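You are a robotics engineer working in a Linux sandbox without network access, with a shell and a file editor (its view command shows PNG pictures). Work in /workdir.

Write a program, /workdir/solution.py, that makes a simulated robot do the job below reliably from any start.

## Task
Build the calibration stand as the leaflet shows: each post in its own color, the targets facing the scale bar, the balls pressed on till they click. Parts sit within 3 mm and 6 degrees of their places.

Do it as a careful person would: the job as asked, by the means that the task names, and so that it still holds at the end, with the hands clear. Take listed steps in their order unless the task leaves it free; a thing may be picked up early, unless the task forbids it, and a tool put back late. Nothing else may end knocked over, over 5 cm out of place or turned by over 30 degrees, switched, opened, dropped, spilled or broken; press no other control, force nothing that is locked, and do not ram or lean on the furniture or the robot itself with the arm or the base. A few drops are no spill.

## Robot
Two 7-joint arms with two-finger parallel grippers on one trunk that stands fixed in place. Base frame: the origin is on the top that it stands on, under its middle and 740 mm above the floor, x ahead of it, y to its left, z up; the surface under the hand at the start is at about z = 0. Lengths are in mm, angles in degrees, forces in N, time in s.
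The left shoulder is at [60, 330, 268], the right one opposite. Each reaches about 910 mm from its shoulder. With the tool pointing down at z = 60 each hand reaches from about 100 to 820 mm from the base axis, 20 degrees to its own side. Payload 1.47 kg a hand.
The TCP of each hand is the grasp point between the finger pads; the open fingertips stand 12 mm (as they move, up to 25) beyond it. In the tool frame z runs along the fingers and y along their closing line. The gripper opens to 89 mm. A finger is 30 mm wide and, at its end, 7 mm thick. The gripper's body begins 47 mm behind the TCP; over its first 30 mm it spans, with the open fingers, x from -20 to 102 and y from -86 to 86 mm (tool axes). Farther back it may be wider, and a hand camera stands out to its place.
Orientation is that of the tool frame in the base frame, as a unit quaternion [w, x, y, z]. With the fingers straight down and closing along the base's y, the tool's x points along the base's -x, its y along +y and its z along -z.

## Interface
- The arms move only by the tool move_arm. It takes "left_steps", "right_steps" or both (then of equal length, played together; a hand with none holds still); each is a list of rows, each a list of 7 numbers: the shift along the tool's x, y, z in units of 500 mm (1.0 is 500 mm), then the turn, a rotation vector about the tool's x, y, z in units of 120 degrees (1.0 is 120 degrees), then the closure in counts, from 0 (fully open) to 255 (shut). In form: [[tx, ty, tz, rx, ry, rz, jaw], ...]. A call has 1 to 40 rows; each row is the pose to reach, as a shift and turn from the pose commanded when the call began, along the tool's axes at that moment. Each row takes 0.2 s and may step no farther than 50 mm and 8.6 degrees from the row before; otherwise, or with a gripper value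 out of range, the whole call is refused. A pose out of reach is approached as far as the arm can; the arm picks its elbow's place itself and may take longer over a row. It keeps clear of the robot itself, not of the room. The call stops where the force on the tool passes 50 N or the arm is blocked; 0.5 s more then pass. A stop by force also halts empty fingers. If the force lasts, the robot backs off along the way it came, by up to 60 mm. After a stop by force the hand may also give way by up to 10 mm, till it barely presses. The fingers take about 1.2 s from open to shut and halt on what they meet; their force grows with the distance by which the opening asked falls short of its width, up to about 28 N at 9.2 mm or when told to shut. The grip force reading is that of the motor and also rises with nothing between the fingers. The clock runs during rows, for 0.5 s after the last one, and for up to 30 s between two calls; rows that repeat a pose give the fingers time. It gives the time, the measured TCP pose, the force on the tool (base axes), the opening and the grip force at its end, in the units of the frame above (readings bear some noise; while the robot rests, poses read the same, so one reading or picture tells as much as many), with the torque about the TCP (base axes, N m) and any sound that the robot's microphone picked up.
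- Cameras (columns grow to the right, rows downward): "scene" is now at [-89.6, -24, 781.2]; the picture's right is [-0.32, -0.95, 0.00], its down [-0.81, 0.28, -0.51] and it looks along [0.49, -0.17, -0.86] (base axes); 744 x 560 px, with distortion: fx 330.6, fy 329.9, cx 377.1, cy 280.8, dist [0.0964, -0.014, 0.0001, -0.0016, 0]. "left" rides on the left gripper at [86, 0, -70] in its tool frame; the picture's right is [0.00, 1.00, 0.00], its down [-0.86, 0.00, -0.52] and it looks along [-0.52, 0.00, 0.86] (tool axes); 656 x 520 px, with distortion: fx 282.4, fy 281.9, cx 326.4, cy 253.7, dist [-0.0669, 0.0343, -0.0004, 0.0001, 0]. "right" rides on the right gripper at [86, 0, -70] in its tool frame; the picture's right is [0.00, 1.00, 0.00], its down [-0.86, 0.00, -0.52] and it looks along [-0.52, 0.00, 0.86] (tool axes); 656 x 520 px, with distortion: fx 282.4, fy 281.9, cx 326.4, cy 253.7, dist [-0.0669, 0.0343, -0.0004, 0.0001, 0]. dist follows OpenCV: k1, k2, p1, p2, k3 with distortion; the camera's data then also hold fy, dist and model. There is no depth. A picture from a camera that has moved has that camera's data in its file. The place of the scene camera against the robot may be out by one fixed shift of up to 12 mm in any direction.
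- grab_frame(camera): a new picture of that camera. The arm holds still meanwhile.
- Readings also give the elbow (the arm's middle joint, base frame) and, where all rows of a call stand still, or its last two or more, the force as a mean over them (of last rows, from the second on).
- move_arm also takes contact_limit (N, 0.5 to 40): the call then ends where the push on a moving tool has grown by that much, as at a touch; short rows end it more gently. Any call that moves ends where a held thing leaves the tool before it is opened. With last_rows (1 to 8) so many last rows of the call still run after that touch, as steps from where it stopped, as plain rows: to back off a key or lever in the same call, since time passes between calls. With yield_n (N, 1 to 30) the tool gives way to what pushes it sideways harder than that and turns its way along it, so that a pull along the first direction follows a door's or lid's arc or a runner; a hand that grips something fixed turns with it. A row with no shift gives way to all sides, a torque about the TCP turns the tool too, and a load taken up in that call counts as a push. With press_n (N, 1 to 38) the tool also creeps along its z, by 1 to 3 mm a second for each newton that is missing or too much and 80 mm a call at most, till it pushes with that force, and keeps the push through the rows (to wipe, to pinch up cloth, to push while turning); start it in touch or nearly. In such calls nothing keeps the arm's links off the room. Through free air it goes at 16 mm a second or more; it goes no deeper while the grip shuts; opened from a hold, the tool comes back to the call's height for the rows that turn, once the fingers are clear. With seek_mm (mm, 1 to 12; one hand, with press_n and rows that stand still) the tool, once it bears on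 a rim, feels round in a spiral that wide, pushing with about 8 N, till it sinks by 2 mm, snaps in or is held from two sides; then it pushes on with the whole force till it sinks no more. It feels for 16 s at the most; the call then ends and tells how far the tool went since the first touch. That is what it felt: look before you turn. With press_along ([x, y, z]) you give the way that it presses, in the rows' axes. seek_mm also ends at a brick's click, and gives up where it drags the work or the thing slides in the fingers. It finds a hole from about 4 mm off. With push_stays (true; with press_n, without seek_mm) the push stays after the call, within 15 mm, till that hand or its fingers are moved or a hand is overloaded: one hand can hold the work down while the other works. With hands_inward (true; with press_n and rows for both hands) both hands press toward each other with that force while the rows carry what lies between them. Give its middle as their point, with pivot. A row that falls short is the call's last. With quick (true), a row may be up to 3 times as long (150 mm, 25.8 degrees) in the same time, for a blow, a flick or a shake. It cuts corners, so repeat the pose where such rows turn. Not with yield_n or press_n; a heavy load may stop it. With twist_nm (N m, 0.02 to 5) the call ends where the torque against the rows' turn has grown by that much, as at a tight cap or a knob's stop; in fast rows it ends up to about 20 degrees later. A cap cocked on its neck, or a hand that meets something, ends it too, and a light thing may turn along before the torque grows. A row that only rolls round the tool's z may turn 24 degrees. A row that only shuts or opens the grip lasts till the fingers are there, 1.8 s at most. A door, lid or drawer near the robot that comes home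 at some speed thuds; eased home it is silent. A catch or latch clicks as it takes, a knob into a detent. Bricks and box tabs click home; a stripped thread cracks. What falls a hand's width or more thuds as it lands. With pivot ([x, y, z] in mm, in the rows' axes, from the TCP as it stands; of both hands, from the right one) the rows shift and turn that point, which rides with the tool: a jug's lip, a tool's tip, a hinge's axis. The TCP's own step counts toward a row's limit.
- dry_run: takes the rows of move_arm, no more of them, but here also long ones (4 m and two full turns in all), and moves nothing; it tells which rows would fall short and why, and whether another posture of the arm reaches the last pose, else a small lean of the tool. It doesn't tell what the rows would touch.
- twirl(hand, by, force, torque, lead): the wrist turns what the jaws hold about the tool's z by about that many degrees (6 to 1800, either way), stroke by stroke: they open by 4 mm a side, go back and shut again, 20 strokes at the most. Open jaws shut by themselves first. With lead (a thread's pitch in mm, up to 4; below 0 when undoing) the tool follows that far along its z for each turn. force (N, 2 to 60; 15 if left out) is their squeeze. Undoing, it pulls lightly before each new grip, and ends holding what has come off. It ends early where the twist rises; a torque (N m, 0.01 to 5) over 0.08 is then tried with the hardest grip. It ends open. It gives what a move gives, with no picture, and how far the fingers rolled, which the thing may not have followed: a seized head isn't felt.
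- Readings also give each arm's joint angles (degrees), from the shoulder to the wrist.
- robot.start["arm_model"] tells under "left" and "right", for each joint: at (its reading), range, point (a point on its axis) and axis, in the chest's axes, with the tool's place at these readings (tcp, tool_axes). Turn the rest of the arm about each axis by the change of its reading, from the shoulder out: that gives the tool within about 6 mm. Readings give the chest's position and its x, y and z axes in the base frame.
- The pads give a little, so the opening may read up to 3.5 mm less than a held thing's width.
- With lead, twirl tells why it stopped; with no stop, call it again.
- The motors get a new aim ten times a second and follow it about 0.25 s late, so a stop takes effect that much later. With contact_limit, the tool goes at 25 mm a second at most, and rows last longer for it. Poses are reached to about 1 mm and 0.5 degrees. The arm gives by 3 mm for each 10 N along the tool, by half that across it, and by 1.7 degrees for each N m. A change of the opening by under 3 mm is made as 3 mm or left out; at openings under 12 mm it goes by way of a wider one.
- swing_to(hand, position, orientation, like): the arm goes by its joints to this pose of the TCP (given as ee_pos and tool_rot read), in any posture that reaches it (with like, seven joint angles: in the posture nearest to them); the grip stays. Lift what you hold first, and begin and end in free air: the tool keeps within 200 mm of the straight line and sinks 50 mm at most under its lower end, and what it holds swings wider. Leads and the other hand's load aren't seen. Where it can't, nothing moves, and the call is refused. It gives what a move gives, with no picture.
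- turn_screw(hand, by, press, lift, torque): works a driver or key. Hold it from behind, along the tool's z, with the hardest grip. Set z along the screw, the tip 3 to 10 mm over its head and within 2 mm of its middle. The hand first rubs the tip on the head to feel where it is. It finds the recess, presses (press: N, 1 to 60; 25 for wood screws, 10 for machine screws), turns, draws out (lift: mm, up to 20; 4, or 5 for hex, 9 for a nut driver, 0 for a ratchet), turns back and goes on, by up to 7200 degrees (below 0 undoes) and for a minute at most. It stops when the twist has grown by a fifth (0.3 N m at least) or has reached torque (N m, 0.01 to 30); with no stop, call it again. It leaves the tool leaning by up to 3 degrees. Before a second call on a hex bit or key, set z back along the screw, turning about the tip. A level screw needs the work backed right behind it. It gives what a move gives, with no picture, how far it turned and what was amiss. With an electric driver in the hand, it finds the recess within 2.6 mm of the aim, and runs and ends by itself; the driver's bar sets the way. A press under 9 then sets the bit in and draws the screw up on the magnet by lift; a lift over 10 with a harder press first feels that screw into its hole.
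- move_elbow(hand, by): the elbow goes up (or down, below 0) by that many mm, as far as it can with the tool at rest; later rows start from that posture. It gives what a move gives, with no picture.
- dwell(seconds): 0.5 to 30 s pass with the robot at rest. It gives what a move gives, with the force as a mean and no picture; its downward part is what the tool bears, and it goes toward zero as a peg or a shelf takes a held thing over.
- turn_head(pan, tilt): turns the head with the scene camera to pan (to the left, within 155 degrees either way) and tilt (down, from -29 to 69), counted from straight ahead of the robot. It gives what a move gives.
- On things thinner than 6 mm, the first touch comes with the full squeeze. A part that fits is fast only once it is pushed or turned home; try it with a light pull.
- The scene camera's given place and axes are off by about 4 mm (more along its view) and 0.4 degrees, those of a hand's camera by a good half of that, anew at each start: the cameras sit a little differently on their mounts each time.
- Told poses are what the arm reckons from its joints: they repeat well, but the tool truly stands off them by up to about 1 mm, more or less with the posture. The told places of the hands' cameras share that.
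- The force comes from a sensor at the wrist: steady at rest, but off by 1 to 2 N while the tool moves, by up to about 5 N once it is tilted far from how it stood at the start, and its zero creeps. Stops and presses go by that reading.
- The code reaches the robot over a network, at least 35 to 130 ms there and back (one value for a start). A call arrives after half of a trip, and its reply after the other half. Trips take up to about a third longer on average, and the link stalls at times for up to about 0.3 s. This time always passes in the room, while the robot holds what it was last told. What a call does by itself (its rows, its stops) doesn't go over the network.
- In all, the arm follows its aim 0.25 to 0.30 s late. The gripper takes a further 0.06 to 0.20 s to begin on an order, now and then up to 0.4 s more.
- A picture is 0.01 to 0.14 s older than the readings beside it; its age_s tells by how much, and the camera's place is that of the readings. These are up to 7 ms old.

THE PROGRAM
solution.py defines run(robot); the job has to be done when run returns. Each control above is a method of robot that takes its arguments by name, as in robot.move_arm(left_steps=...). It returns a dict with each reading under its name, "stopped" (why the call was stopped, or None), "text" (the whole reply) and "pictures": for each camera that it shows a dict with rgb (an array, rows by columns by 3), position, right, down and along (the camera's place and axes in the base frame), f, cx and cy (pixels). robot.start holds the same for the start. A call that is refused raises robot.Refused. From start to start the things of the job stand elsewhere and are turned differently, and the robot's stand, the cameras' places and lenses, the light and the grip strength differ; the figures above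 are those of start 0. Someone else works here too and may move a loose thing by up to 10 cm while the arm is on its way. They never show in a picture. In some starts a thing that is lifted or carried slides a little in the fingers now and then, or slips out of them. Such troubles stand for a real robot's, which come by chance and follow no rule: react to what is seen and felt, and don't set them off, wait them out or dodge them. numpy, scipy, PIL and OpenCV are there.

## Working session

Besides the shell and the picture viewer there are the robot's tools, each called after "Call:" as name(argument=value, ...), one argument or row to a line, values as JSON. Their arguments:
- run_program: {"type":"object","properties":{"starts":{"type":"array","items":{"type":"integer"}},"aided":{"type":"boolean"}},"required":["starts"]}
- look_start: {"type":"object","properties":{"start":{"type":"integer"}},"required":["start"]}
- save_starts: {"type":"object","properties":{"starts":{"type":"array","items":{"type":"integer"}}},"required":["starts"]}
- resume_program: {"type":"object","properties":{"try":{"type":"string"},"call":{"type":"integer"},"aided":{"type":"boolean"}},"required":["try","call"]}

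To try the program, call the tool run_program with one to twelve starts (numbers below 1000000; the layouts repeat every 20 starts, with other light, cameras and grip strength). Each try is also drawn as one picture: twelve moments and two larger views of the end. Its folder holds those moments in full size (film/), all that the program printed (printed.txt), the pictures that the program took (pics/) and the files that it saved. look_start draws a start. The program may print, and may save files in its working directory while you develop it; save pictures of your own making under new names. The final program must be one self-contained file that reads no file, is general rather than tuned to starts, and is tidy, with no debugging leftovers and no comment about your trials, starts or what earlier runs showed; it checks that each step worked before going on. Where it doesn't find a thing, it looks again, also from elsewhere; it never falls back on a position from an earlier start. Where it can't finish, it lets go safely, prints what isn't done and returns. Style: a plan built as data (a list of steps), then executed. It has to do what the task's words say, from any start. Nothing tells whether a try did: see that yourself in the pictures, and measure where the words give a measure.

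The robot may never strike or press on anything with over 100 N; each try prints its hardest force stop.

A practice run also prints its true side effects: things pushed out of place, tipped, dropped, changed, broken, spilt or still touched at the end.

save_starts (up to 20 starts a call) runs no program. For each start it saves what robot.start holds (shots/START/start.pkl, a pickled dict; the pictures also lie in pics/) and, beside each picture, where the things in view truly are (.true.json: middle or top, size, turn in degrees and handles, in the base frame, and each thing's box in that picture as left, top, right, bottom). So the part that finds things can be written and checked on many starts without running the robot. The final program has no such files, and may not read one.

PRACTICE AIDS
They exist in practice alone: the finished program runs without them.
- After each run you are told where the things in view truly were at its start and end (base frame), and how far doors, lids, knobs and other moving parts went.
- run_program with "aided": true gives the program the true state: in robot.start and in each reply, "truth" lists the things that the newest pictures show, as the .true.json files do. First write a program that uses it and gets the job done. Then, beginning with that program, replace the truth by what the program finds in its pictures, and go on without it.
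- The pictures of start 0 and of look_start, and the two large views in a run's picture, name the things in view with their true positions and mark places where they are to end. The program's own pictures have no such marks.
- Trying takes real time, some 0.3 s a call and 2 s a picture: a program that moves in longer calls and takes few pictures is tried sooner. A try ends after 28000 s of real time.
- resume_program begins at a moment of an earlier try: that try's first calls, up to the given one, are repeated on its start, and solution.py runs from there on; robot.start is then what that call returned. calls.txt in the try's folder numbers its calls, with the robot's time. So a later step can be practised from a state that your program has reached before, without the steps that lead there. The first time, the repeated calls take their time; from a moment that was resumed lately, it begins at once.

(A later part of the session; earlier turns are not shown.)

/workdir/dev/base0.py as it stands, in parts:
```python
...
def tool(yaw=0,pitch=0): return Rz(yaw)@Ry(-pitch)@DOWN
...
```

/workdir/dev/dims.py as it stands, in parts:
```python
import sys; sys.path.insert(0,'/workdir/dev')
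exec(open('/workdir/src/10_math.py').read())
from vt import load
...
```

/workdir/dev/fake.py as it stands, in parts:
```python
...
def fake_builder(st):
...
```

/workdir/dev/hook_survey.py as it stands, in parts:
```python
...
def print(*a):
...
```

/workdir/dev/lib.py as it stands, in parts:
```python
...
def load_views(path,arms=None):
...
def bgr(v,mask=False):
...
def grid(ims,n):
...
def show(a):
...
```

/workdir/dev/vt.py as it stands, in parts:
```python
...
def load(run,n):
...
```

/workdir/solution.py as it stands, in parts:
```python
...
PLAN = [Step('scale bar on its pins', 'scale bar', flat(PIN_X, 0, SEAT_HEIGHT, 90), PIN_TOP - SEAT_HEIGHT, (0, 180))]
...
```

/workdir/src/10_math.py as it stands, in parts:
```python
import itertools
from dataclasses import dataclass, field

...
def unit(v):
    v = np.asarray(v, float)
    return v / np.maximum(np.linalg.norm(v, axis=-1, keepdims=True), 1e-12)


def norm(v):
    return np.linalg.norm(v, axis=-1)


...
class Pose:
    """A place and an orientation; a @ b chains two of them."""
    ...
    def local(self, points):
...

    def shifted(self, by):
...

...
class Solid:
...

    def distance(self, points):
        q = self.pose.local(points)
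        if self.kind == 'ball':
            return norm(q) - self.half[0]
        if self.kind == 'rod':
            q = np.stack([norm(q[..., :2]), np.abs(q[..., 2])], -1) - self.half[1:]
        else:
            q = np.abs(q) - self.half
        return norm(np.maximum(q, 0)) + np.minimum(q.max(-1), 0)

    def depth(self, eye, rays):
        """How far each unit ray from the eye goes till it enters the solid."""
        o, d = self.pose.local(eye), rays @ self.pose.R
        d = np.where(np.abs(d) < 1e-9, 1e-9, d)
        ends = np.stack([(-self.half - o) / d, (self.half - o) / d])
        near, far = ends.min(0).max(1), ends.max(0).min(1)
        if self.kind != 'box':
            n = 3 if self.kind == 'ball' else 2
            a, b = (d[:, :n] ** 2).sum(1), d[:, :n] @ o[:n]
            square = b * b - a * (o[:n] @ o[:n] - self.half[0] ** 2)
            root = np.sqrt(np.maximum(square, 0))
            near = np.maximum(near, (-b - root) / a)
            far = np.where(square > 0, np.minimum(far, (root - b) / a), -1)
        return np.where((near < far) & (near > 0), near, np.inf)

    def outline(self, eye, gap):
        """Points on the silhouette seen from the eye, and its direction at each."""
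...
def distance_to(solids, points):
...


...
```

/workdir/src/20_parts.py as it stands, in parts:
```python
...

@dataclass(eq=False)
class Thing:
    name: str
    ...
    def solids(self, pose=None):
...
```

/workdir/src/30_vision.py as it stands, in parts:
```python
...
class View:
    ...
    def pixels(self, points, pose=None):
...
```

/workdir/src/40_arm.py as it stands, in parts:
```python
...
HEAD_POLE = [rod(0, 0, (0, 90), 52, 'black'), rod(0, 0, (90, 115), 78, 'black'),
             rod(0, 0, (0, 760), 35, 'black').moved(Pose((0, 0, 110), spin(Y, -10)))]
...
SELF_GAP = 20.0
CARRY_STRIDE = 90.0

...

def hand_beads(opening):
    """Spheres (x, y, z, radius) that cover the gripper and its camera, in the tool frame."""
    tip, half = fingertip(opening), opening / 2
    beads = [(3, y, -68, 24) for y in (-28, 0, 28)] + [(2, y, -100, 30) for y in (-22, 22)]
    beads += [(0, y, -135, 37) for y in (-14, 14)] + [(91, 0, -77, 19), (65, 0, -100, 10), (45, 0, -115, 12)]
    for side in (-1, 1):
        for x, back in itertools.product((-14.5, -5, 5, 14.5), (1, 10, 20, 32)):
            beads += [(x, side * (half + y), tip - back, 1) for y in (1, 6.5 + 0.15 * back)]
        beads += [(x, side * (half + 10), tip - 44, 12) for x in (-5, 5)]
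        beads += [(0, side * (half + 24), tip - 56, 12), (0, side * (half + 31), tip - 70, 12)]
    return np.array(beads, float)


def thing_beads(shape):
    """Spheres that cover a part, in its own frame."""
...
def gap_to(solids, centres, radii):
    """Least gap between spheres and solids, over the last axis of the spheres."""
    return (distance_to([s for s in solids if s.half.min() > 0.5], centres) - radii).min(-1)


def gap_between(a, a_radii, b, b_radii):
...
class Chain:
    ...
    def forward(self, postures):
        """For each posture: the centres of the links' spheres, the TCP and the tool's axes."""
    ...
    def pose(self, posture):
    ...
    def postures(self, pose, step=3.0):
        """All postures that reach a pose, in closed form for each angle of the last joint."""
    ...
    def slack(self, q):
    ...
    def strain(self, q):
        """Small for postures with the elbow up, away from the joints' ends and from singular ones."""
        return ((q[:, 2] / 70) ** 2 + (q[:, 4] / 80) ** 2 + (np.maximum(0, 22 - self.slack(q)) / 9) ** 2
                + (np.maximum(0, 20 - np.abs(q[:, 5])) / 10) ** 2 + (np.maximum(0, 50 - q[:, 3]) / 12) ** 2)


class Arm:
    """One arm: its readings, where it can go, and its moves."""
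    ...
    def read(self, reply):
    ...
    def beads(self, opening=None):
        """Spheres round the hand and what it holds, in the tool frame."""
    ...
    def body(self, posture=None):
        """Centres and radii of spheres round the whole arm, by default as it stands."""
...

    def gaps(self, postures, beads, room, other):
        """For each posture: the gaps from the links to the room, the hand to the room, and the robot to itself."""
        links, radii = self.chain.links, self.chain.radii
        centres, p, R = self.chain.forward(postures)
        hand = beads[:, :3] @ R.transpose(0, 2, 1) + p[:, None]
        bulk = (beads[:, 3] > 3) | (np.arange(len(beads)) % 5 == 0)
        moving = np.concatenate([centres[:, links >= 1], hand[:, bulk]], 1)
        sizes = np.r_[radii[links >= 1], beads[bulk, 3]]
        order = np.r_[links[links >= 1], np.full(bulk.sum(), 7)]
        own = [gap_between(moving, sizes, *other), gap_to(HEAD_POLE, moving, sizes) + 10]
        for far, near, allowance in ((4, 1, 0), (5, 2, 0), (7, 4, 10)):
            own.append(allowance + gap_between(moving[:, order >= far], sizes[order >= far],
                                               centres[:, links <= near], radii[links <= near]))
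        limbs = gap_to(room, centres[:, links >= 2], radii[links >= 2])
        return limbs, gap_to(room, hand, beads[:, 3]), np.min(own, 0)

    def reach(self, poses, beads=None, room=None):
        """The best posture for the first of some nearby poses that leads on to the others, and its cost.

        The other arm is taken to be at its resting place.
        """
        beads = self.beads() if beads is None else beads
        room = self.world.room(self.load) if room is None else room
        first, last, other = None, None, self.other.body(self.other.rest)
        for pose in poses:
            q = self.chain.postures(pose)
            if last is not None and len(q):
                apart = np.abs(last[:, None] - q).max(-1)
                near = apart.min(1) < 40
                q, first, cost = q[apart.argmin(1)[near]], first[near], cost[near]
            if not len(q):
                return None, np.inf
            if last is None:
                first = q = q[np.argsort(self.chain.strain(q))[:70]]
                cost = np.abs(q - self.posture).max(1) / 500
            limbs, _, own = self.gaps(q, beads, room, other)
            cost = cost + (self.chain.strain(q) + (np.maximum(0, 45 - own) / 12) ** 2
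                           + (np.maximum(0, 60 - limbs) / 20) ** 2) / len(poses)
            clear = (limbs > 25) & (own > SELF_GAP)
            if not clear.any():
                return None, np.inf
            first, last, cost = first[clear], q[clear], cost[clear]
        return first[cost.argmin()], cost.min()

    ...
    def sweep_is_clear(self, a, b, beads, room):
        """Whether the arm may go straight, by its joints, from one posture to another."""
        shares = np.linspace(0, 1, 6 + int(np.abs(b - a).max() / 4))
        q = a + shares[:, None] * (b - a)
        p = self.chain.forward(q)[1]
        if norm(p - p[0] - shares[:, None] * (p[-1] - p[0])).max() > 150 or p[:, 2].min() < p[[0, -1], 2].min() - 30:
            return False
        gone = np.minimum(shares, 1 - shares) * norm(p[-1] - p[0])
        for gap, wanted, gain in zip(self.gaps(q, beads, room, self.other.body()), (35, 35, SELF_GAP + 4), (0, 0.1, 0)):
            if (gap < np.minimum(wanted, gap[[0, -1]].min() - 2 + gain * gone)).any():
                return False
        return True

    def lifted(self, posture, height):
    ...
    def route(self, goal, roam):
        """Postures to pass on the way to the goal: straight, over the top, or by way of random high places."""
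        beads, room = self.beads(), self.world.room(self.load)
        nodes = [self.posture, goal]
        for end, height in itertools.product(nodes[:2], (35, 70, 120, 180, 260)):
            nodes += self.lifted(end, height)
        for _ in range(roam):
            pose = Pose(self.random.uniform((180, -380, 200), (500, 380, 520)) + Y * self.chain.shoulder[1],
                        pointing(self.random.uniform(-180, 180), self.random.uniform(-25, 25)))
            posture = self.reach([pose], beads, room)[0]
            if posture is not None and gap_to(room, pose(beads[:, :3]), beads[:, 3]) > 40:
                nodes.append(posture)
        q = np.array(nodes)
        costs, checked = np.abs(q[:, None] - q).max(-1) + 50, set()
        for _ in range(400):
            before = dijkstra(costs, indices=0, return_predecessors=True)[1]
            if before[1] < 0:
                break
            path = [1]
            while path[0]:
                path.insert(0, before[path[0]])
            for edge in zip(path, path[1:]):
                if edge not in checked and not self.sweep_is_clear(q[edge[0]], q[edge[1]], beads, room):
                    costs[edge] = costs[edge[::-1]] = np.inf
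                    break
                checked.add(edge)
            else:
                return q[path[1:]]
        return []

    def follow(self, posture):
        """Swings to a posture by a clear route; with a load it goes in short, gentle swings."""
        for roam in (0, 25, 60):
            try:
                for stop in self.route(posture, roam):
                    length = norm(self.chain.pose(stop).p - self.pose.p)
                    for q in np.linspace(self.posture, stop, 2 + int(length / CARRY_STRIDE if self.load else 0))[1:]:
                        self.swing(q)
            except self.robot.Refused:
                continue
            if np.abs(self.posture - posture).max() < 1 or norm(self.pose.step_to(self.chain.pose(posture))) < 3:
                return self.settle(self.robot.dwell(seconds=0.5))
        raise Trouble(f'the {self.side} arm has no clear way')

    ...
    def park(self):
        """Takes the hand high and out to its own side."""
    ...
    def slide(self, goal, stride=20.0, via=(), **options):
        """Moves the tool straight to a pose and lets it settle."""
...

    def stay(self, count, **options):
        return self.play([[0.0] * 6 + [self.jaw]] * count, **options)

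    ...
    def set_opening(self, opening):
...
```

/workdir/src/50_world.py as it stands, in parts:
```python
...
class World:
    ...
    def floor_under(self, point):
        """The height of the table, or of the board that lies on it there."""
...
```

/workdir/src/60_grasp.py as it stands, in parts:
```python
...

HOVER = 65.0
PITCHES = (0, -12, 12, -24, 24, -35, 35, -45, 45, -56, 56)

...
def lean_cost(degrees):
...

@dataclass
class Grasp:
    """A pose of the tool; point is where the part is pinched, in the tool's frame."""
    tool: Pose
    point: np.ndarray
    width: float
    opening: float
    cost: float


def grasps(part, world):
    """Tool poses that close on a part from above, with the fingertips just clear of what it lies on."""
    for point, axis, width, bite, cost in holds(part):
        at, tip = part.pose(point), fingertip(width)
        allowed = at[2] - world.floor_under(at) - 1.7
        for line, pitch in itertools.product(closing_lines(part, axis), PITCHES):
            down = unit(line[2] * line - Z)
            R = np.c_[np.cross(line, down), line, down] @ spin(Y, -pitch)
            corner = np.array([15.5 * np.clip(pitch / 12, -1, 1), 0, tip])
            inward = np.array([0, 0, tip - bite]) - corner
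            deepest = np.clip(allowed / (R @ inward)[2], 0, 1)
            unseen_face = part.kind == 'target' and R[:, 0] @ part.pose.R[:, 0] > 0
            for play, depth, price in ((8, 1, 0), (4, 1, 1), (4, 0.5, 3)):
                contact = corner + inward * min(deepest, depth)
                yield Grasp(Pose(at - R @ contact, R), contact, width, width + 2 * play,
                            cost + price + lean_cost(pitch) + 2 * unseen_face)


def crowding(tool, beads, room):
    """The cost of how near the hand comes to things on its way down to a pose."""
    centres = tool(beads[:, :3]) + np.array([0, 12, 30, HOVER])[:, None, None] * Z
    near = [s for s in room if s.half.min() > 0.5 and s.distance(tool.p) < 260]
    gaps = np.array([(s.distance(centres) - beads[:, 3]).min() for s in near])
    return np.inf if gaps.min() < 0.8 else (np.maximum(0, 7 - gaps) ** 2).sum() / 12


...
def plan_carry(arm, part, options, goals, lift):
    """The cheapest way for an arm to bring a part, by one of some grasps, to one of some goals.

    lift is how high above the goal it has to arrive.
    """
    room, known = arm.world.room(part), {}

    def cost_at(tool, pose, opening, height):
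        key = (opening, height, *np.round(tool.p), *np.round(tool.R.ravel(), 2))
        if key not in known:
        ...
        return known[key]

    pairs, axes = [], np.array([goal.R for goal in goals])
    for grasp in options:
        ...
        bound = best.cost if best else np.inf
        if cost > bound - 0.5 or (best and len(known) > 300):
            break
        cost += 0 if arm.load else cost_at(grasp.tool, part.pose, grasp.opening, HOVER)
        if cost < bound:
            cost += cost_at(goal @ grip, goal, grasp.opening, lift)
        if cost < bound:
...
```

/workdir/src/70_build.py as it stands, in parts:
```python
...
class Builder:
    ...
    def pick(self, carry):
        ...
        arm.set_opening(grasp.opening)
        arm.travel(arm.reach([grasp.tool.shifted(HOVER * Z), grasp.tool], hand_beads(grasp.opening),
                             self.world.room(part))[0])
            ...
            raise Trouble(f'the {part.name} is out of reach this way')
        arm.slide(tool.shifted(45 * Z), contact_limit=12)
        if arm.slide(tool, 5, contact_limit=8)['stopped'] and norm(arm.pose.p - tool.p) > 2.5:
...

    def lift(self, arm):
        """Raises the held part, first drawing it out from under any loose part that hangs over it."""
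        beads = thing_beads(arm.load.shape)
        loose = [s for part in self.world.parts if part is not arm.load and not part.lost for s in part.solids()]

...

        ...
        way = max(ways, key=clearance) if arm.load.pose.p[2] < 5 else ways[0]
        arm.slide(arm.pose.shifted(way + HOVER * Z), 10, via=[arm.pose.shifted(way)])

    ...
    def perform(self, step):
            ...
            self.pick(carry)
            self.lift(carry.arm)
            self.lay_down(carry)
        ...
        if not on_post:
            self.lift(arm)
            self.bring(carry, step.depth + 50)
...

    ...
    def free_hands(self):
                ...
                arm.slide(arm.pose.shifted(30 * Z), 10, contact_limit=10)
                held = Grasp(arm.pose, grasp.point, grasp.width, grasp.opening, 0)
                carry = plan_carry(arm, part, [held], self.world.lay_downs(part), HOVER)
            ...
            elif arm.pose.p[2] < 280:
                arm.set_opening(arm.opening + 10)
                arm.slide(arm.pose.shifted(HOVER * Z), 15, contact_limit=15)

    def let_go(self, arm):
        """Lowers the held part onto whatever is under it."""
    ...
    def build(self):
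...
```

```bash
cd /workdir && python3 - <<'EOF'
p='src/10_math.py'; s=open(p).read()
s=s.replace("    return np.linalg.norm(v, axis=-1)\n","    return np.sqrt(np.einsum('...i,...i', v, v))\n")
s=s.replace("    return v / np.maximum(np.linalg.norm(v, axis=-1, keepdims=True), 1e-12)","    return v / np.maximum(norm(v), 1e-12)[..., None]")
a=s.index("    def distance(self"); b=s.index("    def depth(self")
s=s[:a]+'''    def distance(self, points):
        q = np.abs(self.pose.local(points))
        if self.kind == 'ball':
            return norm(q) - self.half[0]
        if self.kind == 'rod':
            q[..., 0] = q[..., 1] = norm(q[..., :2])
        x, y, z = np.moveaxis(q - self.half, -1, 0)
        outside = np.maximum(x, 0) ** 2 + np.maximum(z, 0) ** 2 + np.maximum(y, 0) ** 2 * (self.kind == 'box')
        return np.sqrt(outside) + np.minimum(np.maximum(np.maximum(x, y), z), 0)

'''+s[b:]
open(p,'w').write(s)
p='src/40_arm.py'; s=open(p).read()
s=s.replace('''    """Least gap between spheres and solids, over the last axis of the spheres."""
    return (distance_to([s for s in solids if s.half.min() > 0.5], centres) - radii).min(-1)
''','''    """Least gap between spheres and solids, over the last axis of the spheres; wide gaps are only told as wide."""
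    cloud = centres.reshape(-1, 3).T
    low, high, reach = cloud.min(1), cloud.max(1), radii.max() + 65
    near = [s for s in solids if s.half.min() > 0.5
            and (np.abs(np.clip(s.pose.p, low, high) - s.pose.p) < np.abs(s.pose.R) @ s.half + reach).all()]
    return (distance_to(near, centres) - radii).min(-1)
''')
a=s.index("    def gaps(self"); b=s.index("    def reach(self")
s=s[:a]+'''    def gaps(self, postures, beads, room, other):
        """For each posture: the gap from the links to the room, and from the robot to itself."""
        links, radii = self.chain.links, self.chain.radii
        centres, p, R = self.chain.forward(postures)
        bulk = beads[(beads[:, 3] > 3) | (np.arange(len(beads)) % 5 == 0)]
        moving = np.concatenate([centres[:, links >= 1], bulk[:, :3] @ R.transpose(0, 2, 1) + p[:, None]], 1)
        sizes, order = np.r_[radii[links >= 1], bulk[:, 3]], np.r_[links[links >= 1], np.full(len(bulk), 7)]
        own = [gap_between(moving, sizes, *other), gap_to(HEAD_POLE, moving, sizes) + 10]
        for far, near, allowance in ((4, 1, 0), (5, 2, 0), (7, 4, 10)):
            own.append(allowance + gap_between(moving[:, order >= far], sizes[order >= far],
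                                               centres[:, links <= near], radii[links <= near]))
        return gap_to(room, centres[:, links >= 2], radii[links >= 2]), np.min(own, 0)

'''+s[b:]
s=s.replace("limbs, _, own = self.gaps(","limbs, own = self.gaps(")
s=s.replace("        p = self.chain.forward(q)[1]\n","        _, p, R = self.chain.forward(q)\n")
s=s.replace("""        for gap, wanted, gain in zip(self.gaps(q, beads, room, self.other.body()), (35, 35, SELF_GAP + 4), (0, 0.1, 0)):""",
"""        hand = gap_to(room, beads[:, :3] @ R.transpose(0, 2, 1) + p[:, None], beads[:, 3])
        limbs, own = self.gaps(q, beads, room, self.other.body())
        for gap, wanted, gain in ((limbs, 35, 0), (hand, 35, 0.1), (own, SELF_GAP + 4, 0)):""")
s=s.replace("q[np.argsort(self.chain.strain(q))[:70]]","q[np.argsort(self.chain.strain(q))[:60]]")
open(p,'w').write(s)
p='src/60_grasp.py'; s=open(p).read()
s=s.replace("if cost > bound - 0.5 or (best and len(known) > 300):","if cost > 0.75 * bound - 0.3 or len(known) > (200 if best else 900):")
open(p,'w').write(s)
EOF
export OMP_NUM_THREADS=1 OPENBLAS_NUM_THREADS=1; (timeout 560 python3 dev/fake.py 0 1 2 3 4 5 6 7 8 9 > v/f1.txt 2>&1 &  timeout 560 python3 dev/fake.py 11 10 12 13 14 15 16 17 18 19 > v/f2.txt 2>&1; wait); cat v/f1.txt v/f2.txt | cut -c1-220
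```

```text
Going back over it: the right arm has no clear way.
Going back over it: the right arm has no clear way.
Going back over it: the right arm has no clear way.
Going back over it: the right arm has no clear way.
Going back over it: the right arm has no clear way.
0 False r0/0:2.9 r0/0:0.5 r0/0:0.1 r0/0:0.2 r0/0:0.3 l0/0:0.4 r0/0:0.4 r0/0:4.0 r0/0:4.0 r0/0:4.1 r0/0:4.1 r0/0:4.1 swings 52 cpu 35
1 True l24/24:11.9 l0/0:0.4 l0/0:1.1 l0/0:0.1 l0/0:0.2 l0/0:0.3 l0/0:0.3 r0/0:0.4 r0/0:0.4 swings 66 cpu 9
2 True r0/0:2.8 r0/0:0.8 r0/0:0.2 r0/0:0.1 r0/0:0.2 l0/0:0.4 r0/0:0.5 r0/0:1.2 r12/12:2.6 swings 65 cpu 25
Going back over it: the right arm has no clear way.
Going back over it: the right arm has no clear way.
Going back over it: the right arm has no clear way.
Going back over it: the right arm has no clear way.
Going back over it: the right arm has no clear way.
3 False r12/12:6.1 r0/0:1.3 r0/0:0.1 r0/0:0.2 r0/0:0.3 l0/0:0.4 r12/12:3.7 r0/0:0.4 r12/12:6.0 r12/12:6.0 r12/12:6.0 r12/12:6.1 r12/12:6.1 swings 58 cpu 38
4 True r0/0:2.7 r0/0:0.4 r24/24:6.8 r12/12:1.7 r24/24:6.2 l12/12:2.2 l0/0:0.4 r0/0:1.1 r0/0:0.4 swings 72 cpu 24
5 True l0/0:2.4 l0/0:0.5 l0/0:1.1 l0/0:0.1 l0/0:0.2 l0/0:0.3 l0/0:0.2 r0/0:1.0 r12/12:3.4 swings 61 cpu 16
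6 True r0/0:2.3 r0/0:0.4 r0/0:0.3 r0/0:0.3 r12/12:2.1 l0/0:1.3 l0/0:0.4 r0/0:0.4 r0/0:2.2 swings 65 cpu 24
7 True r12/12:4.4 r0/0:0.5 r24/24:6.8 r12/12:1.7 r24/24:6.2 l12/12:2.2 l0/0:0.4 r0/0:0.6 r0/0:0.5 swings 69 cpu 23
Going back over it: the right arm has no clear way.
Going back over it: the right arm has no clear way.
Going back over it: the right arm has no clear way.
Going back over it: the right arm has no clear way.
Going back over it: the right arm has no clear way.
8 False l0/0:4.6 l0/0:1.6 l0/0:1.7 l0/0:0.3 l0/0:0.2 l0/0:0.3 l0/0:0.1 r0/0:1.1 r0/0:4.5 r0/0:4.5 r0/0:4.5 r0/0:4.5 r0/0:4.5 swings 56 cpu 25
9 True l0/0:5.0 l12/12:5.7 l24/24:5.8 l0/0:0.9 l12/12:2.2 l12/12:2.2 l0/0:0.2 r0/0:2.1 r0/0:0.5 swings 65 cpu 15
11 True l0/0:3.1 l12/12:2.8 l12/12:2.7 l0/0:0.2 l0/0:0.5 l0/0:0.6 l0/0:0.2 r0/0:1.4 r12/12:3.9 swings 69 cpu 21
10 True l12/12:5.7 l12/12:3.5 l12/12:2.7 l0/0:0.2 l0/0:0.5 l0/0:0.6 l0/0:0.2 r12/12:2.2 r0/0:0.3 swings 66 cpu 10
Going back over it: the right arm has no clear way.
Going back over it: the right arm has no clear way.
Going back over it: the right arm has no clear way.
Going back over it: the right arm has no clear way.
Going back over it: the right arm has no clear way.
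12 False l0/0:3.8 l24/24:4.9 l12/12:7.8 l0/0:1.2 l0/0:1.5 l12/12:2.2 l0/0:0.7 r0/0:4.5 r0/0:4.5 r0/0:4.5 r0/0:4.5 r0/0:4.5 swings 45 cpu 103
13 True r0/0:3.3 r0/0:4.3 r12/12:5.3 r0/0:0.4 r24/24:3.9 l0/0:1.1 l0/0:0.4 r0/0:0.5 r0/0:1.1 swings 64 cpu 23
14 True r0/0:4.0 r0/0:0.4 r0/0:0.4 r0/0:0.3 r12/12:2.1 l0/0:1.4 l24/24:3.8 r0/0:0.4 r12/12:2.0 swings 66 cpu 25
Going back over it: the right arm has no clear way.
Going back over it: the right arm has no clear way.
Going back over it: the right arm has no clear way.
Going back over it: the right arm has no clear way.
Going back over it: the right arm has no clear way.
15 False r0/0:2.5 r0/0:0.4 r0/0:3.5 r0/0:0.4 r0/0:0.2 l0/0:1.3 r0/0:0.5 r0/0:0.6 r0/0:4.5 r0/0:4.5 r0/0:4.5 r0/0:4.5 r0/0:4.5 swings 51 cpu 40
16 True r0/0:2.8 r0/0:0.4 r0/0:0.3 r0/0:0.3 r12/12:2.1 l0/0:1.0 r0/0:1.0 r12/12:2.2 r0/0:0.4 swings 69 cpu 23
Going back over it: the left arm has no clear way.
Going back over it: the left arm has no clear way.
17 True l0/0:4.0 l0/0:3.9 l12/12:4.4 l24/24:5.1 l0/0:0.6 l12/12:2.1 l12/12:2.1 l0/0:0.2 r12/12:4.7 l24/24:4.9 l24/24:4.8 swings 71 cpu 33
Going back over it: the right arm has no clear way.
Going back over it: the right arm has no clear way.
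Going back over it: the right arm has no clear way.
Going back over it: the right arm has no clear way.
Going back over it: the right arm has no clear way.
18 False r12/12:4.3 r0/0:0.6 r0/0:0.1 r0/0:0.2 r0/0:0.3 l0/0:0.5 r0/0:0.6 r0/0:4.2 r0/0:4.2 r0/0:4.4 r0/0:4.7 l12/12:3.3 r0/0:4.5 swings 56 cpu 28
Going back over it: the left arm has no clear way.
19 True l0/0:2.9 l0/0:4.1 l12/12:4.3 l12/12:2.9 l0/0:0.3 l0/0:0.4 l0/0:1.0 l0/0:0.7 r12/12:3.1 r12/12:2.2 swings 71 cpu 15
```

```bash
cd /workdir && cat > dev/t_route.py <<'EOF'
exec(open('/workdir/dev/fake.py').read())
_f=Arm.follow
def follow(s,q):
    if not len(s.route(q,0)) and not len(s.route(q,25)):
        print(s.side,'load',s.load and s.load.name,'\n from',s.posture.round(),show(s.pose),'\n to  ',q.round(),show(s.chain.pose(q)))
        beads,room=s.beads(),s.world.room(s.load)
        for end in (s.posture,q):
            for h in (0,35,70,120,180,260):
                L=s.lifted(end,h)
                print('   ',h,L and L[0].round(),L and np.round(s.gaps(L[0][None],beads,room,s.other.body())).ravel(),L and s.sweep_is_clear(end,L[0],beads,room))
        sys.exit()
    return _f(s,q)
Arm.follow=follow
b=fake_builder(int(sys.argv[1])); print(b.arms[1].chain.low,b.arms[1].chain.high)
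for step in PLAN[:6]:
    p=[p for p in b.world.parts if p.name==step.part and not p.seated][0]; p.pose=b.world.plate.pose@step.seat; p.seated=step
b.build()
EOF
for s in 0 8 12; do python3 dev/t_route.py $s; done
```

```text
[-175. -116. -175.   -3. -175.  -95. -175.] [175. 118. 175. 181. 175. 178. 175.]
right load None 
 from [ 50. -11.  -8. 135.  -2.  56. -92.] [360.  -65.  193.1] z[ 0. -0. -1.] yaw135.0 
 to   [131. -57. -62. 163. 126. -66.  24.] [ 200.  -216.   105.1] z[ 0.  0. -1.] yaw-90.0
    0 [ 45. -11.  -3. 135.  -1.  56. -93.] [9954.   76.] True
    35 [ 44. -13.  -3. 131.  -1.  62. -93.] [9954.   76.] True
    70 [ 44. -15.  -2. 126.  -1.  68. -93.] [9954.   76.] True
    120 [ 44. -15.  -2. 119.  -1.  76. -93.] [9954.   76.] True
    180 [ 44. -15.  -2. 108.  -1.  86. -93.] [9954.   76.] True
    260 [ 45. -10.  -3.  91.  -1. 100. -93.] [9954.   76.] True
    0 [131. -57. -62. 163. 126. -66.  24.] [161.  72.] True
    35 [132. -62. -56. 160. 130. -74.  24.] [9954.   68.] True
    70 [130. -61. -51. 155. 136. -78.  21.] [9954.   63.] True
    120 [132. -63. -45. 149. 141. -86.  21.] [9954.   55.] True
    180 [129. -57. -39. 139. 148. -91.  15.] [9954.   49.] True
    260 [100. -37. -29. 122. 163. -92. -15.] [9954.   47.] True
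[-175. -116. -175.   -3. -175.  -95. -175.] [175. 118. 175. 181. 175. 178. 175.]
right load None 
 from [ 48.  -9.  -3. 127.  -1.  61. -90.] [360.  -35.  223.1] z[-0.  0. -1.] yaw135.0 
 to   [  80.  -38.  -49.  163.  143.  -51. -117.] [ 216.  -305.   105.1] z[-0.  0. -1.] yaw0.0
    0 [ 48.  -9.  -3. 127.  -1.  61. -90.] [9954.   76.] True
    35 [ 48. -10.  -3. 123.  -1.  67. -90.] [9954.   76.] True
    70 [ 48. -11.  -3. 118.  -1.  73. -90.] [9954.   76.] True
    120 [ 48. -11.  -3. 110.  -1.  81. -90.] [9954.   76.] True
    180 [ 48.  -9.  -3.  98.  -1.  91. -90.] [9954.   76.] True
    260 [ 55.  -3. -10.  78.  -1. 105. -90.] [9954.   76.] True
    0 [  80.  -38.  -49.  163.  143.  -51. -117.] [9954.   57.] True
    35 [  79.  -44.  -44.  160.  146.  -59. -117.] [9954.   57.] True
    70 [  80.  -48.  -41.  156.  148.  -67. -117.] [9954.   63.] True
    120 [  81.  -50.  -37.  150.  152.  -76. -117.] [9954.   67.] True
    180 [  80.  -49.  -32.  140.  156.  -85. -120.] [9954.   58.] True
    260 [  61.  -39.  -23.  125.  166.  -92. -138.] [9954.   47.] True
[-175. -116. -175.   -3. -175.  -95. -175.] [175. 118. 175. 181. 175. 178. 175.]
right load None 
 from [  68.   17.    1.  101.   -0.   62. -126.] [260.  185.  193.1] z[-0.  0. -1.] yaw-165.0 
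 to   [148. -43. -57. 161. 136. -55.   9.] [ 128.  -169.   105.1] z[-0. -0. -1.] yaw-60.0
    0 [  68.   17.    1.  101.   -0.   62. -126.] [9954.   63.] True
    35 [  68.   16.    1.   97.   -0.   67. -126.] [9954.   54.] True
    70 [  68.   15.    1.   92.   -0.   73. -126.] [9954.   46.] True
    120 [  68.   15.    1.   84.   -0.   81. -126.] [9954.   37.] True
    180 [  68.   17.    1.   71.   -0.   92. -126.] [9954.   56.] True
    260 [  68.   29.    1.   38.   -1.  112. -126.] [9954.   74.] True
    0 [148. -43. -57. 161. 136. -55.   9.] [9954.   67.] True
    35 [148. -49. -52. 158. 139. -64.   9.] [9954.   64.] True
    70 [148. -52. -47. 155. 142. -71.   9.] [9954.   61.] True
    120 [150. -55. -42. 148. 146. -80.   9.] [9954.   60.] True
    180 [149. -53. -37. 139. 151. -88.   6.] [9954.   54.] True
    260 [125. -38. -28. 123. 164. -91. -18.] [9954.   47.] True
```

```bash
cd /workdir && python3 - <<'EOF'
p='src/40_arm.py'; s=open(p).read()
s=s.replace('''        """Small for postures with the elbow up, away from the joints' ends and from singular ones."""
        return ((q[:, 2] / 70) ** 2 + (q[:, 4] / 80) ** 2 + (np.maximum(0, 22 - self.slack(q)) / 9) ** 2
                + (np.maximum(0, 20 - np.abs(q[:, 5])) / 10) ** 2 + (np.maximum(0, 50 - q[:, 3]) / 12) ** 2)
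''','''        """Small for postures with the elbow up and the wrist not flipped, away from singular ones and joints' ends."""
        return ((q[:, 2] / 70) ** 2 + (q[:, 4] / 80) ** 2 + (np.maximum(0, 22 - self.slack(q)) / 9) ** 2
                + (np.clip(20 - q[:, 5], 0, 35) / 10) ** 2 + (np.maximum(0, 50 - q[:, 3]) / 12) ** 2)
''')
a=s.index("        for _ in range(roam):"); b=s.index("        q = np.array(nodes)")
s=s[:a]+'''        if roam:
            ends = np.array(nodes)[self.random.integers(len(nodes), size=(2, 10 * roam))]
            q = ends[0] + self.random.random(ends[0].shape) * (ends[1] - ends[0]) + self.random.normal(0, 20, ends[0].shape)
            limbs, own = self.gaps(q, beads, room, self.other.body())
            free = (self.chain.forward(q)[1][:, 2] > 180) & (self.chain.slack(q) > 8) & (np.minimum(limbs, own) > 40)
            nodes += list(q[free & (self.hand_gaps(q, beads, room) > 40)][:roam])
'''+s[b:]
s=s.replace('''        _, p, R = self.chain.forward(q)
''','''        p = self.chain.forward(q)[1]
''')
s=s.replace('''        hand = gap_to(room, beads[:, :3] @ R.transpose(0, 2, 1) + p[:, None], beads[:, 3])
''','')
s=s.replace("(hand, 35, 0.1)","(self.hand_gaps(q, beads, room), 35, 0.1)")
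s=s.replace('''    def reach(self''','''    def hand_gaps(self, postures, beads, room):
        _, p, R = self.chain.forward(postures)
        return gap_to(room, beads[:, :3] @ R.transpose(0, 2, 1) + p[:, None], beads[:, 3])

    def reach(self''')
s=s.replace("by way of random high places","by way of random high postures").replace("for roam in (0, 25, 60):","for roam in (0, 30, 90):").replace("for _ in range(400):","for _ in range(1000):")
open(p,'w').write(s)
EOF
export OMP_NUM_THREADS=1 OPENBLAS_NUM_THREADS=1; (timeout 560 python3 dev/fake.py 0 3 8 17 > v/f1.txt 2>&1 &  timeout 560 python3 dev/fake.py 12 15 18 19 > v/f2.txt 2>&1; wait); cat v/f1.txt v/f2.txt | cut -c1-220
```

```text
0 True r0/0:2.9 r0/0:0.5 r0/0:0.1 r0/0:0.2 r0/0:0.3 l0/0:0.4 r0/0:0.4 r12/12:4.1 r12/12:3.5 swings 68 cpu 19
3 True r12/12:6.1 r0/0:1.3 r0/0:0.1 r0/0:0.2 r0/0:0.3 l0/0:0.4 r12/12:3.7 r0/0:0.4 l24/24:6.6 swings 73 cpu 22
8 True l0/0:4.6 l0/0:1.6 l0/0:1.7 l0/0:0.3 l0/0:0.2 l0/0:0.3 l0/0:0.1 r0/0:1.1 l12/12:2.0 swings 68 cpu 10
17 True l0/0:4.0 l12/12:4.4 l24/24:5.1 l0/0:0.6 l12/12:2.1 l12/12:2.1 l0/0:0.2 r12/12:4.7 l24/24:4.9 swings 76 cpu 27
Going back over it: there is no way to take the ball.
Going back over it: there is no way to take the ball.
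Going back over it: there is no way to take the ball.
Going back over it: there is no way to take the ball.
Going back over it: there is no way to take the ball.
12 False l0/0:3.8 l24/24:4.9 l12/12:7.8 l0/0:1.2 l0/0:1.5 l12/12:2.2 l0/0:0.7 r12/12:4.7 swings 62 cpu 172
15 True r0/0:2.5 r0/0:0.4 r0/0:3.5 r0/0:0.4 r0/0:0.2 l0/0:1.3 r0/0:0.5 r0/0:0.6 r12/12:5.0 swings 60 cpu 25
18 True r12/12:4.3 r0/0:0.6 r0/0:0.1 r0/0:0.2 r0/0:0.3 l0/0:0.5 r0/0:0.6 l12/12:3.3 r12/12:4.8 swings 66 cpu 17
19 True l0/0:2.9 l12/12:4.3 l12/12:2.9 l0/0:0.3 l0/0:0.4 l0/0:1.0 l0/0:0.7 r12/12:3.1 r12/12:2.2 swings 71 cpu 10
```

```bash
cd /workdir && cat > dev/t_x.py <<'EOF'
exec(open('/workdir/dev/fake.py').read())
b=fake_builder(int(sys.argv[1])); w=b.world
for a in b.arms: a.park()
part=min(w.parts[1:4],key=lambda p:norm(p.middle)); print(part.middle)
for a in b.arms:
    out=[]
    for g in grasps(part,w):
        if g.opening!=54: continue
        beads=hand_beads(g.opening); c=crowding(g.tool,beads,w.room(part))
        pole=min(gap_to(HEAD_POLE,g.tool.shifted(h*Z)(beads[:,:3]),beads[:,3]) for h in (0,30,65))
        if c<np.inf and pole>0:
            q,r=a.reach([g.tool.shifted(65*Z),g.tool],beads,w.room(part))
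            out.append((r+c+2*g.cost,pole,c,r,g.tool,q))
    for o in sorted(out,key=lambda o:(o[0],-o[1]))[:5]: print(a.side,np.round(o[:4],1),show(o[4]),o[5] is not None and o[5].round())
EOF
python3 dev/t_x.py 12
```

```text
[97. 22. 29.]
left [inf  8.  0. inf] [99.2 22.6 39.8] z[-0.2  -0.05 -0.98] yaw15.0 False
left [inf 7.5 0.  inf] [105.9  24.4  35.2] z[-0.8  -0.21 -0.56] yaw-165.0 False
left [inf 6.6 0.  inf] [104.6  24.   36.8] z[-0.68 -0.18 -0.71] yaw-165.0 False
left [inf 6.6 0.  inf] [101.4  23.2  39.1] z[-0.39 -0.11 -0.91] yaw15.0 False
left [inf 6.3 0.  inf] [103.1  23.6  38.1] z[-0.55 -0.15 -0.82] yaw-165.0 False
right [inf  8.  0. inf] [99.2 22.6 39.8] z[-0.2  -0.05 -0.98] yaw15.0 False
right [inf 7.5 0.  inf] [105.9  24.4  35.2] z[-0.8  -0.21 -0.56] yaw-165.0 False
right [inf 6.6 0.  inf] [104.6  24.   36.8] z[-0.68 -0.18 -0.71] yaw-165.0 False
right [inf 6.6 0.  inf] [101.4  23.2  39.1] z[-0.39 -0.11 -0.91] yaw15.0 False
right [inf 6.3 0.  inf] [103.1  23.6  38.1] z[-0.55 -0.15 -0.82] yaw-165.0 False
```

```bash
cd /workdir && cat > dev/t_x.py <<'EOF'
exec(open('/workdir/dev/lib.py').read())
V=load_views('runs/006_start12/views.pkl'); ims=[]
for v in V:
    c=v.pixels(np.array([40,0,60.]))
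    if (c>0).all() and (c<[656,520]).all() and v.pose.p[0]>400:
        lo=np.clip(c.astype(int)-70,0,[516,380]); s=3.5
        im=cv2.resize(bgr(v)[lo[1]:lo[1]+140,lo[0]:lo[0]+140],None,fx=s,fy=s,interpolation=cv2.INTER_CUBIC)
        for so in HEAD_POLE:
            for u in v.pixels(so.outline(v.pose.p,8)[0]): cv2.circle(im,tuple(int(x) for x in (u-lo+.5)*s),1,(0,255,0),-1)
        ims.append(im)
im=cv2.imread('shots/12/pics/000_scene.png'); ims.append(cv2.resize(im[300:560,240:500],(490,490),interpolation=cv2.INTER_CUBIC))
cv2.imwrite('v/a.png',grid(ims,3))
EOF
python3 dev/t_x.py
```

```text
(no output)
```

View /workdir/v/a.png

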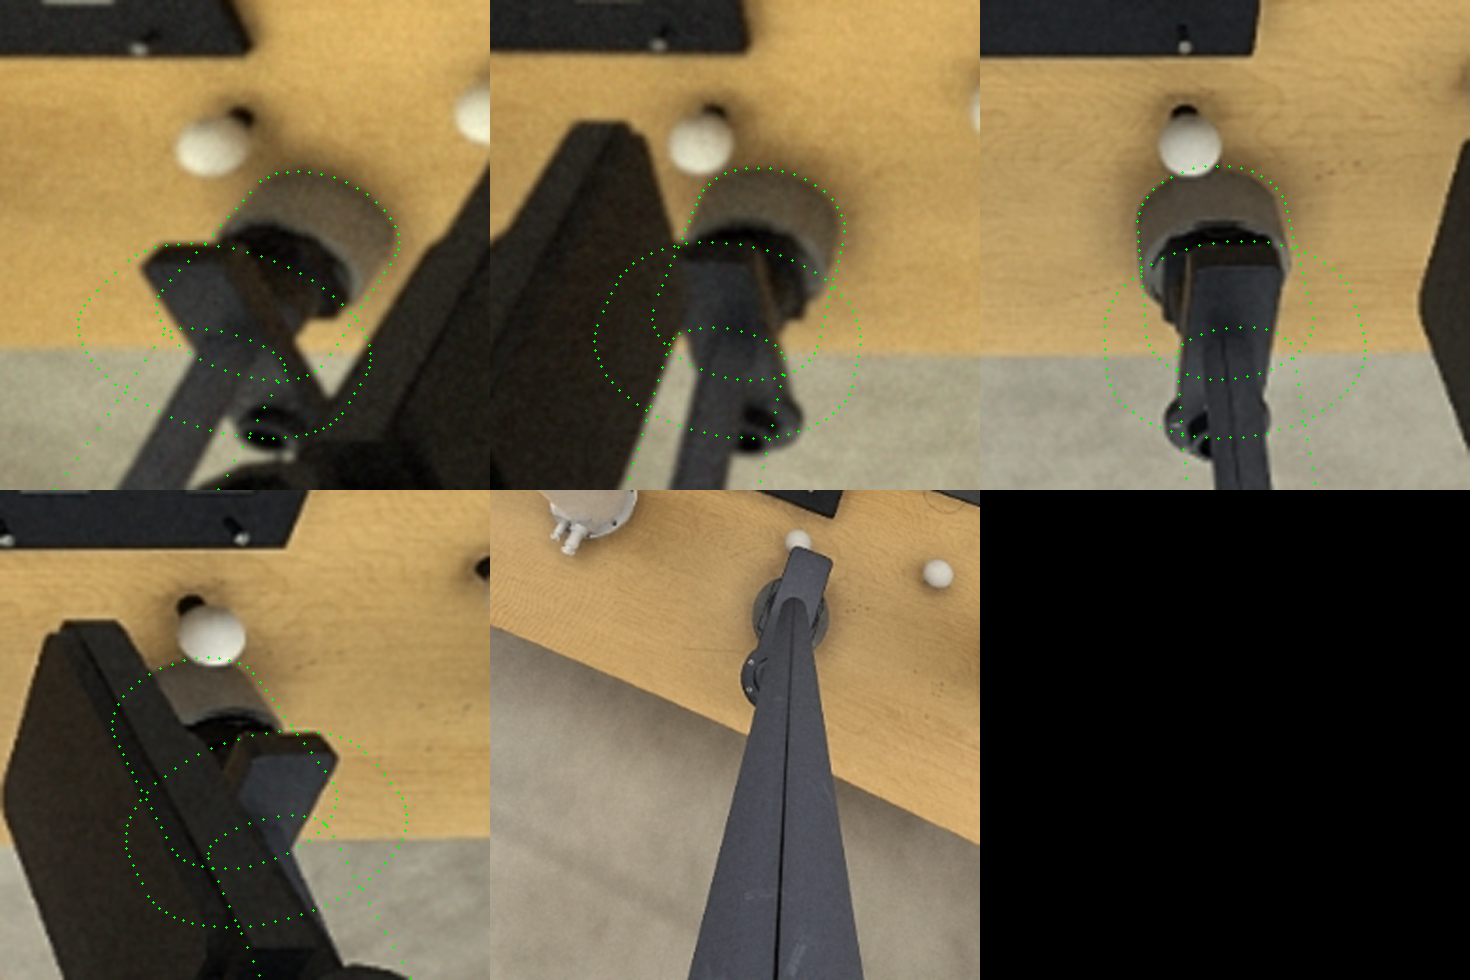

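```bash
cd /workdir && python3 - <<'EOF'
p='src/60_grasp.py'; s=open(p).read()
s=s.replace('''    """A pose of the tool; point is where the part is pinched, in the tool's frame."""
    tool: Pose
''','''    """A pose of the tool and the way up from it; point is where the part is pinched, in the tool's frame."""
    tool: Pose
    rise: np.ndarray
''')
s=s.replace('''            for play, depth, price in ((8, 1, 0), (4, 1, 1), (4, 0.5, 3)):
                contact = corner + inward * min(deepest, depth)
                yield Grasp(Pose(at - R @ contact, R), contact, width, width + 2 * play,
                            cost + price + lean_cost(pitch) + 2 * unseen_face)
''','''            manners = [(Z, 8, 1, 0), (Z, 4, 1, 1)] + [(Z, 4, 0.5, 3)] * bool(deepest > 0.6)
            manners += [(-R[:, 2], 6, 1, 1)] * (abs(pitch) > 20 and not world.floor_under(at))
            for way, play, depth, price in manners:
                contact = corner + inward * min(deepest, depth)
                yield Grasp(Pose(at - R @ contact, R), HOVER * way, contact, width, width + 2 * play,
                            cost + price + lean_cost(pitch) + 2 * unseen_face)
''')
s=s.replace('''def crowding(tool, beads, room):
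    """The cost of how near the hand comes to things on its way down to a pose."""
    centres = tool(beads[:, :3]) + np.array([0, 12, 30, HOVER])[:, None, None] * Z
''','''def crowding(tool, rise, beads, room):
    """The cost of how near the hand comes to things on its way down to a pose."""
    centres = tool(beads[:, :3]) + np.array([0, 0.2, 0.45, 0.7, 1])[:, None, None] * rise
    if gap_to(HEAD_POLE, centres, beads[:, 3]).min() < 10:
        return np.inf
''')
a=s.index("    room, known = arm.world.room(part), {}"); b=s.index("    pairs, axes")
s=s[:a]+'''    room, known, postures = arm.world.room(part), {}, []

    def cost_at(tool, pose, opening, rise):
        key = (opening, *np.round(rise), *np.round(tool.p), *np.round(tool.R.ravel(), 2))
        if key not in known:
            beads = hand_beads(opening)
            fits = gap_to(part.solids(pose), tool(beads[:, :3]), beads[:, 3]) > 1
            known[key] = crowding(tool, rise, beads, room) if fits else np.inf
            if known[key] < np.inf:
                postures.append(arm.reach([tool.shifted(rise), tool], beads, room))
                known[key] += postures[-1][1]
        return known[key]

'''+s[b:]
s=s.replace("len(known) > (200 if best else 900)","len(postures) > (200 if best else 900)")
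s=s.replace("grasp.opening, HOVER)","grasp.opening, grasp.rise)").replace("grasp.opening, lift)","grasp.opening, lift * Z)")
s=s.replace("@dataclass\nclass Grasp","@dataclass(eq=False)\nclass Grasp")
open(p,'w').write(s)
p='src/40_arm.py'; s=open(p).read()
s=s.replace("def hand_beads(opening):","@functools.lru_cache(256)\ndef hand_beads(opening):")
s=s.replace('''    def stay(self''','''    def back_off(self):
        """Opens the empty fingers a little and draws them up and back."""
        self.set_opening(self.opening + 10)
        self.slide(self.pose.shifted(HOVER * unit(Z - self.pose.R[:, 2])), 15, contact_limit=15)

    def stay(self''')
s=s.replace("CARRY_STRIDE = 90.0","HOVER, CARRY_STRIDE = 65.0, 90.0")
open(p,'w').write(s)
p='src/60_grasp.py'; s=open(p).read(); s=s.replace("HOVER = 65.0\n",""); open(p,'w').write(s)
p='src/10_math.py'; s=open(p).read(); s=s.replace("import itertools\nfrom dataclasses import dataclass, field","import functools\nimport itertools\nfrom dataclasses import dataclass"); open(p,'w').write(s)
p='src/70_build.py'; s=open(p).read()
s=s.replace("arm.reach([grasp.tool.shifted(HOVER * Z), grasp.tool]","arm.reach([grasp.tool.shifted(grasp.rise), grasp.tool]")
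s=s.replace("tool.shifted(45 * Z), contact_limit=12","tool.shifted(0.7 * grasp.rise), contact_limit=12")
s=s.replace("    def lift(self, arm):","    def lift(self, carry):").replace('''        beads = thing_beads(arm.load.shape)
        loose''','''        arm, beads = carry.arm, thing_beads(carry.part.shape)
        loose''')
s=s.replace("arm.pose.shifted(way + HOVER * Z), 10","arm.pose.shifted(way + carry.grasp.rise), 10").replace("self.lift(carry.arm)","self.lift(carry)").replace("self.lift(arm)","self.lift(carry)")
s=s.replace("Grasp(arm.pose, grasp.point,","Grasp(arm.pose, grasp.rise, grasp.point,")
s=s.replace('''                arm.set_opening(arm.opening + 10)
                arm.slide(arm.pose.shifted(HOVER * Z), 15, contact_limit=15)

''','''                arm.back_off()

''').replace('''                    arm.set_opening(arm.opening + 10)
                    arm.slide(arm.pose.shifted(HOVER * Z), 15, contact_limit=15)
''','''                    arm.back_off()
''')
open(p,'w').write(s)
EOF
export OMP_NUM_THREADS=1 OPENBLAS_NUM_THREADS=1; (timeout 560 python3 dev/fake.py 17 19 > v/f1.txt 2>&1 &  timeout 560 python3 dev/fake.py 12 > v/f2.txt 2>&1; wait); cat v/f1.txt v/f2.txt | cut -c1-220; ./build.sh dev/spy.py
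```

```text
17 True l0/0:4.0 l12/12:4.4 l24/24:5.1 l0/0:0.6 l12/12:2.1 l12/12:2.1 l0/0:0.2 r12/12:4.7 l24/24:4.9 swings 76 cpu 30
19 True l0/0:2.9 l12/12:4.3 l12/12:2.9 l0/0:0.3 l0/0:0.4 l0/0:1.0 l0/0:0.7 r12/12:3.1 r12/12:2.2 swings 71 cpu 11
12 True l0/0:3.8 l24/24:4.9 l12/12:7.8 l0/0:1.2 l0/0:1.5 l12/12:2.2 l0/0:0.7 r12/12:4.7 r24/24:6.4 swings 62 cpu 28
1877 solution.py
```

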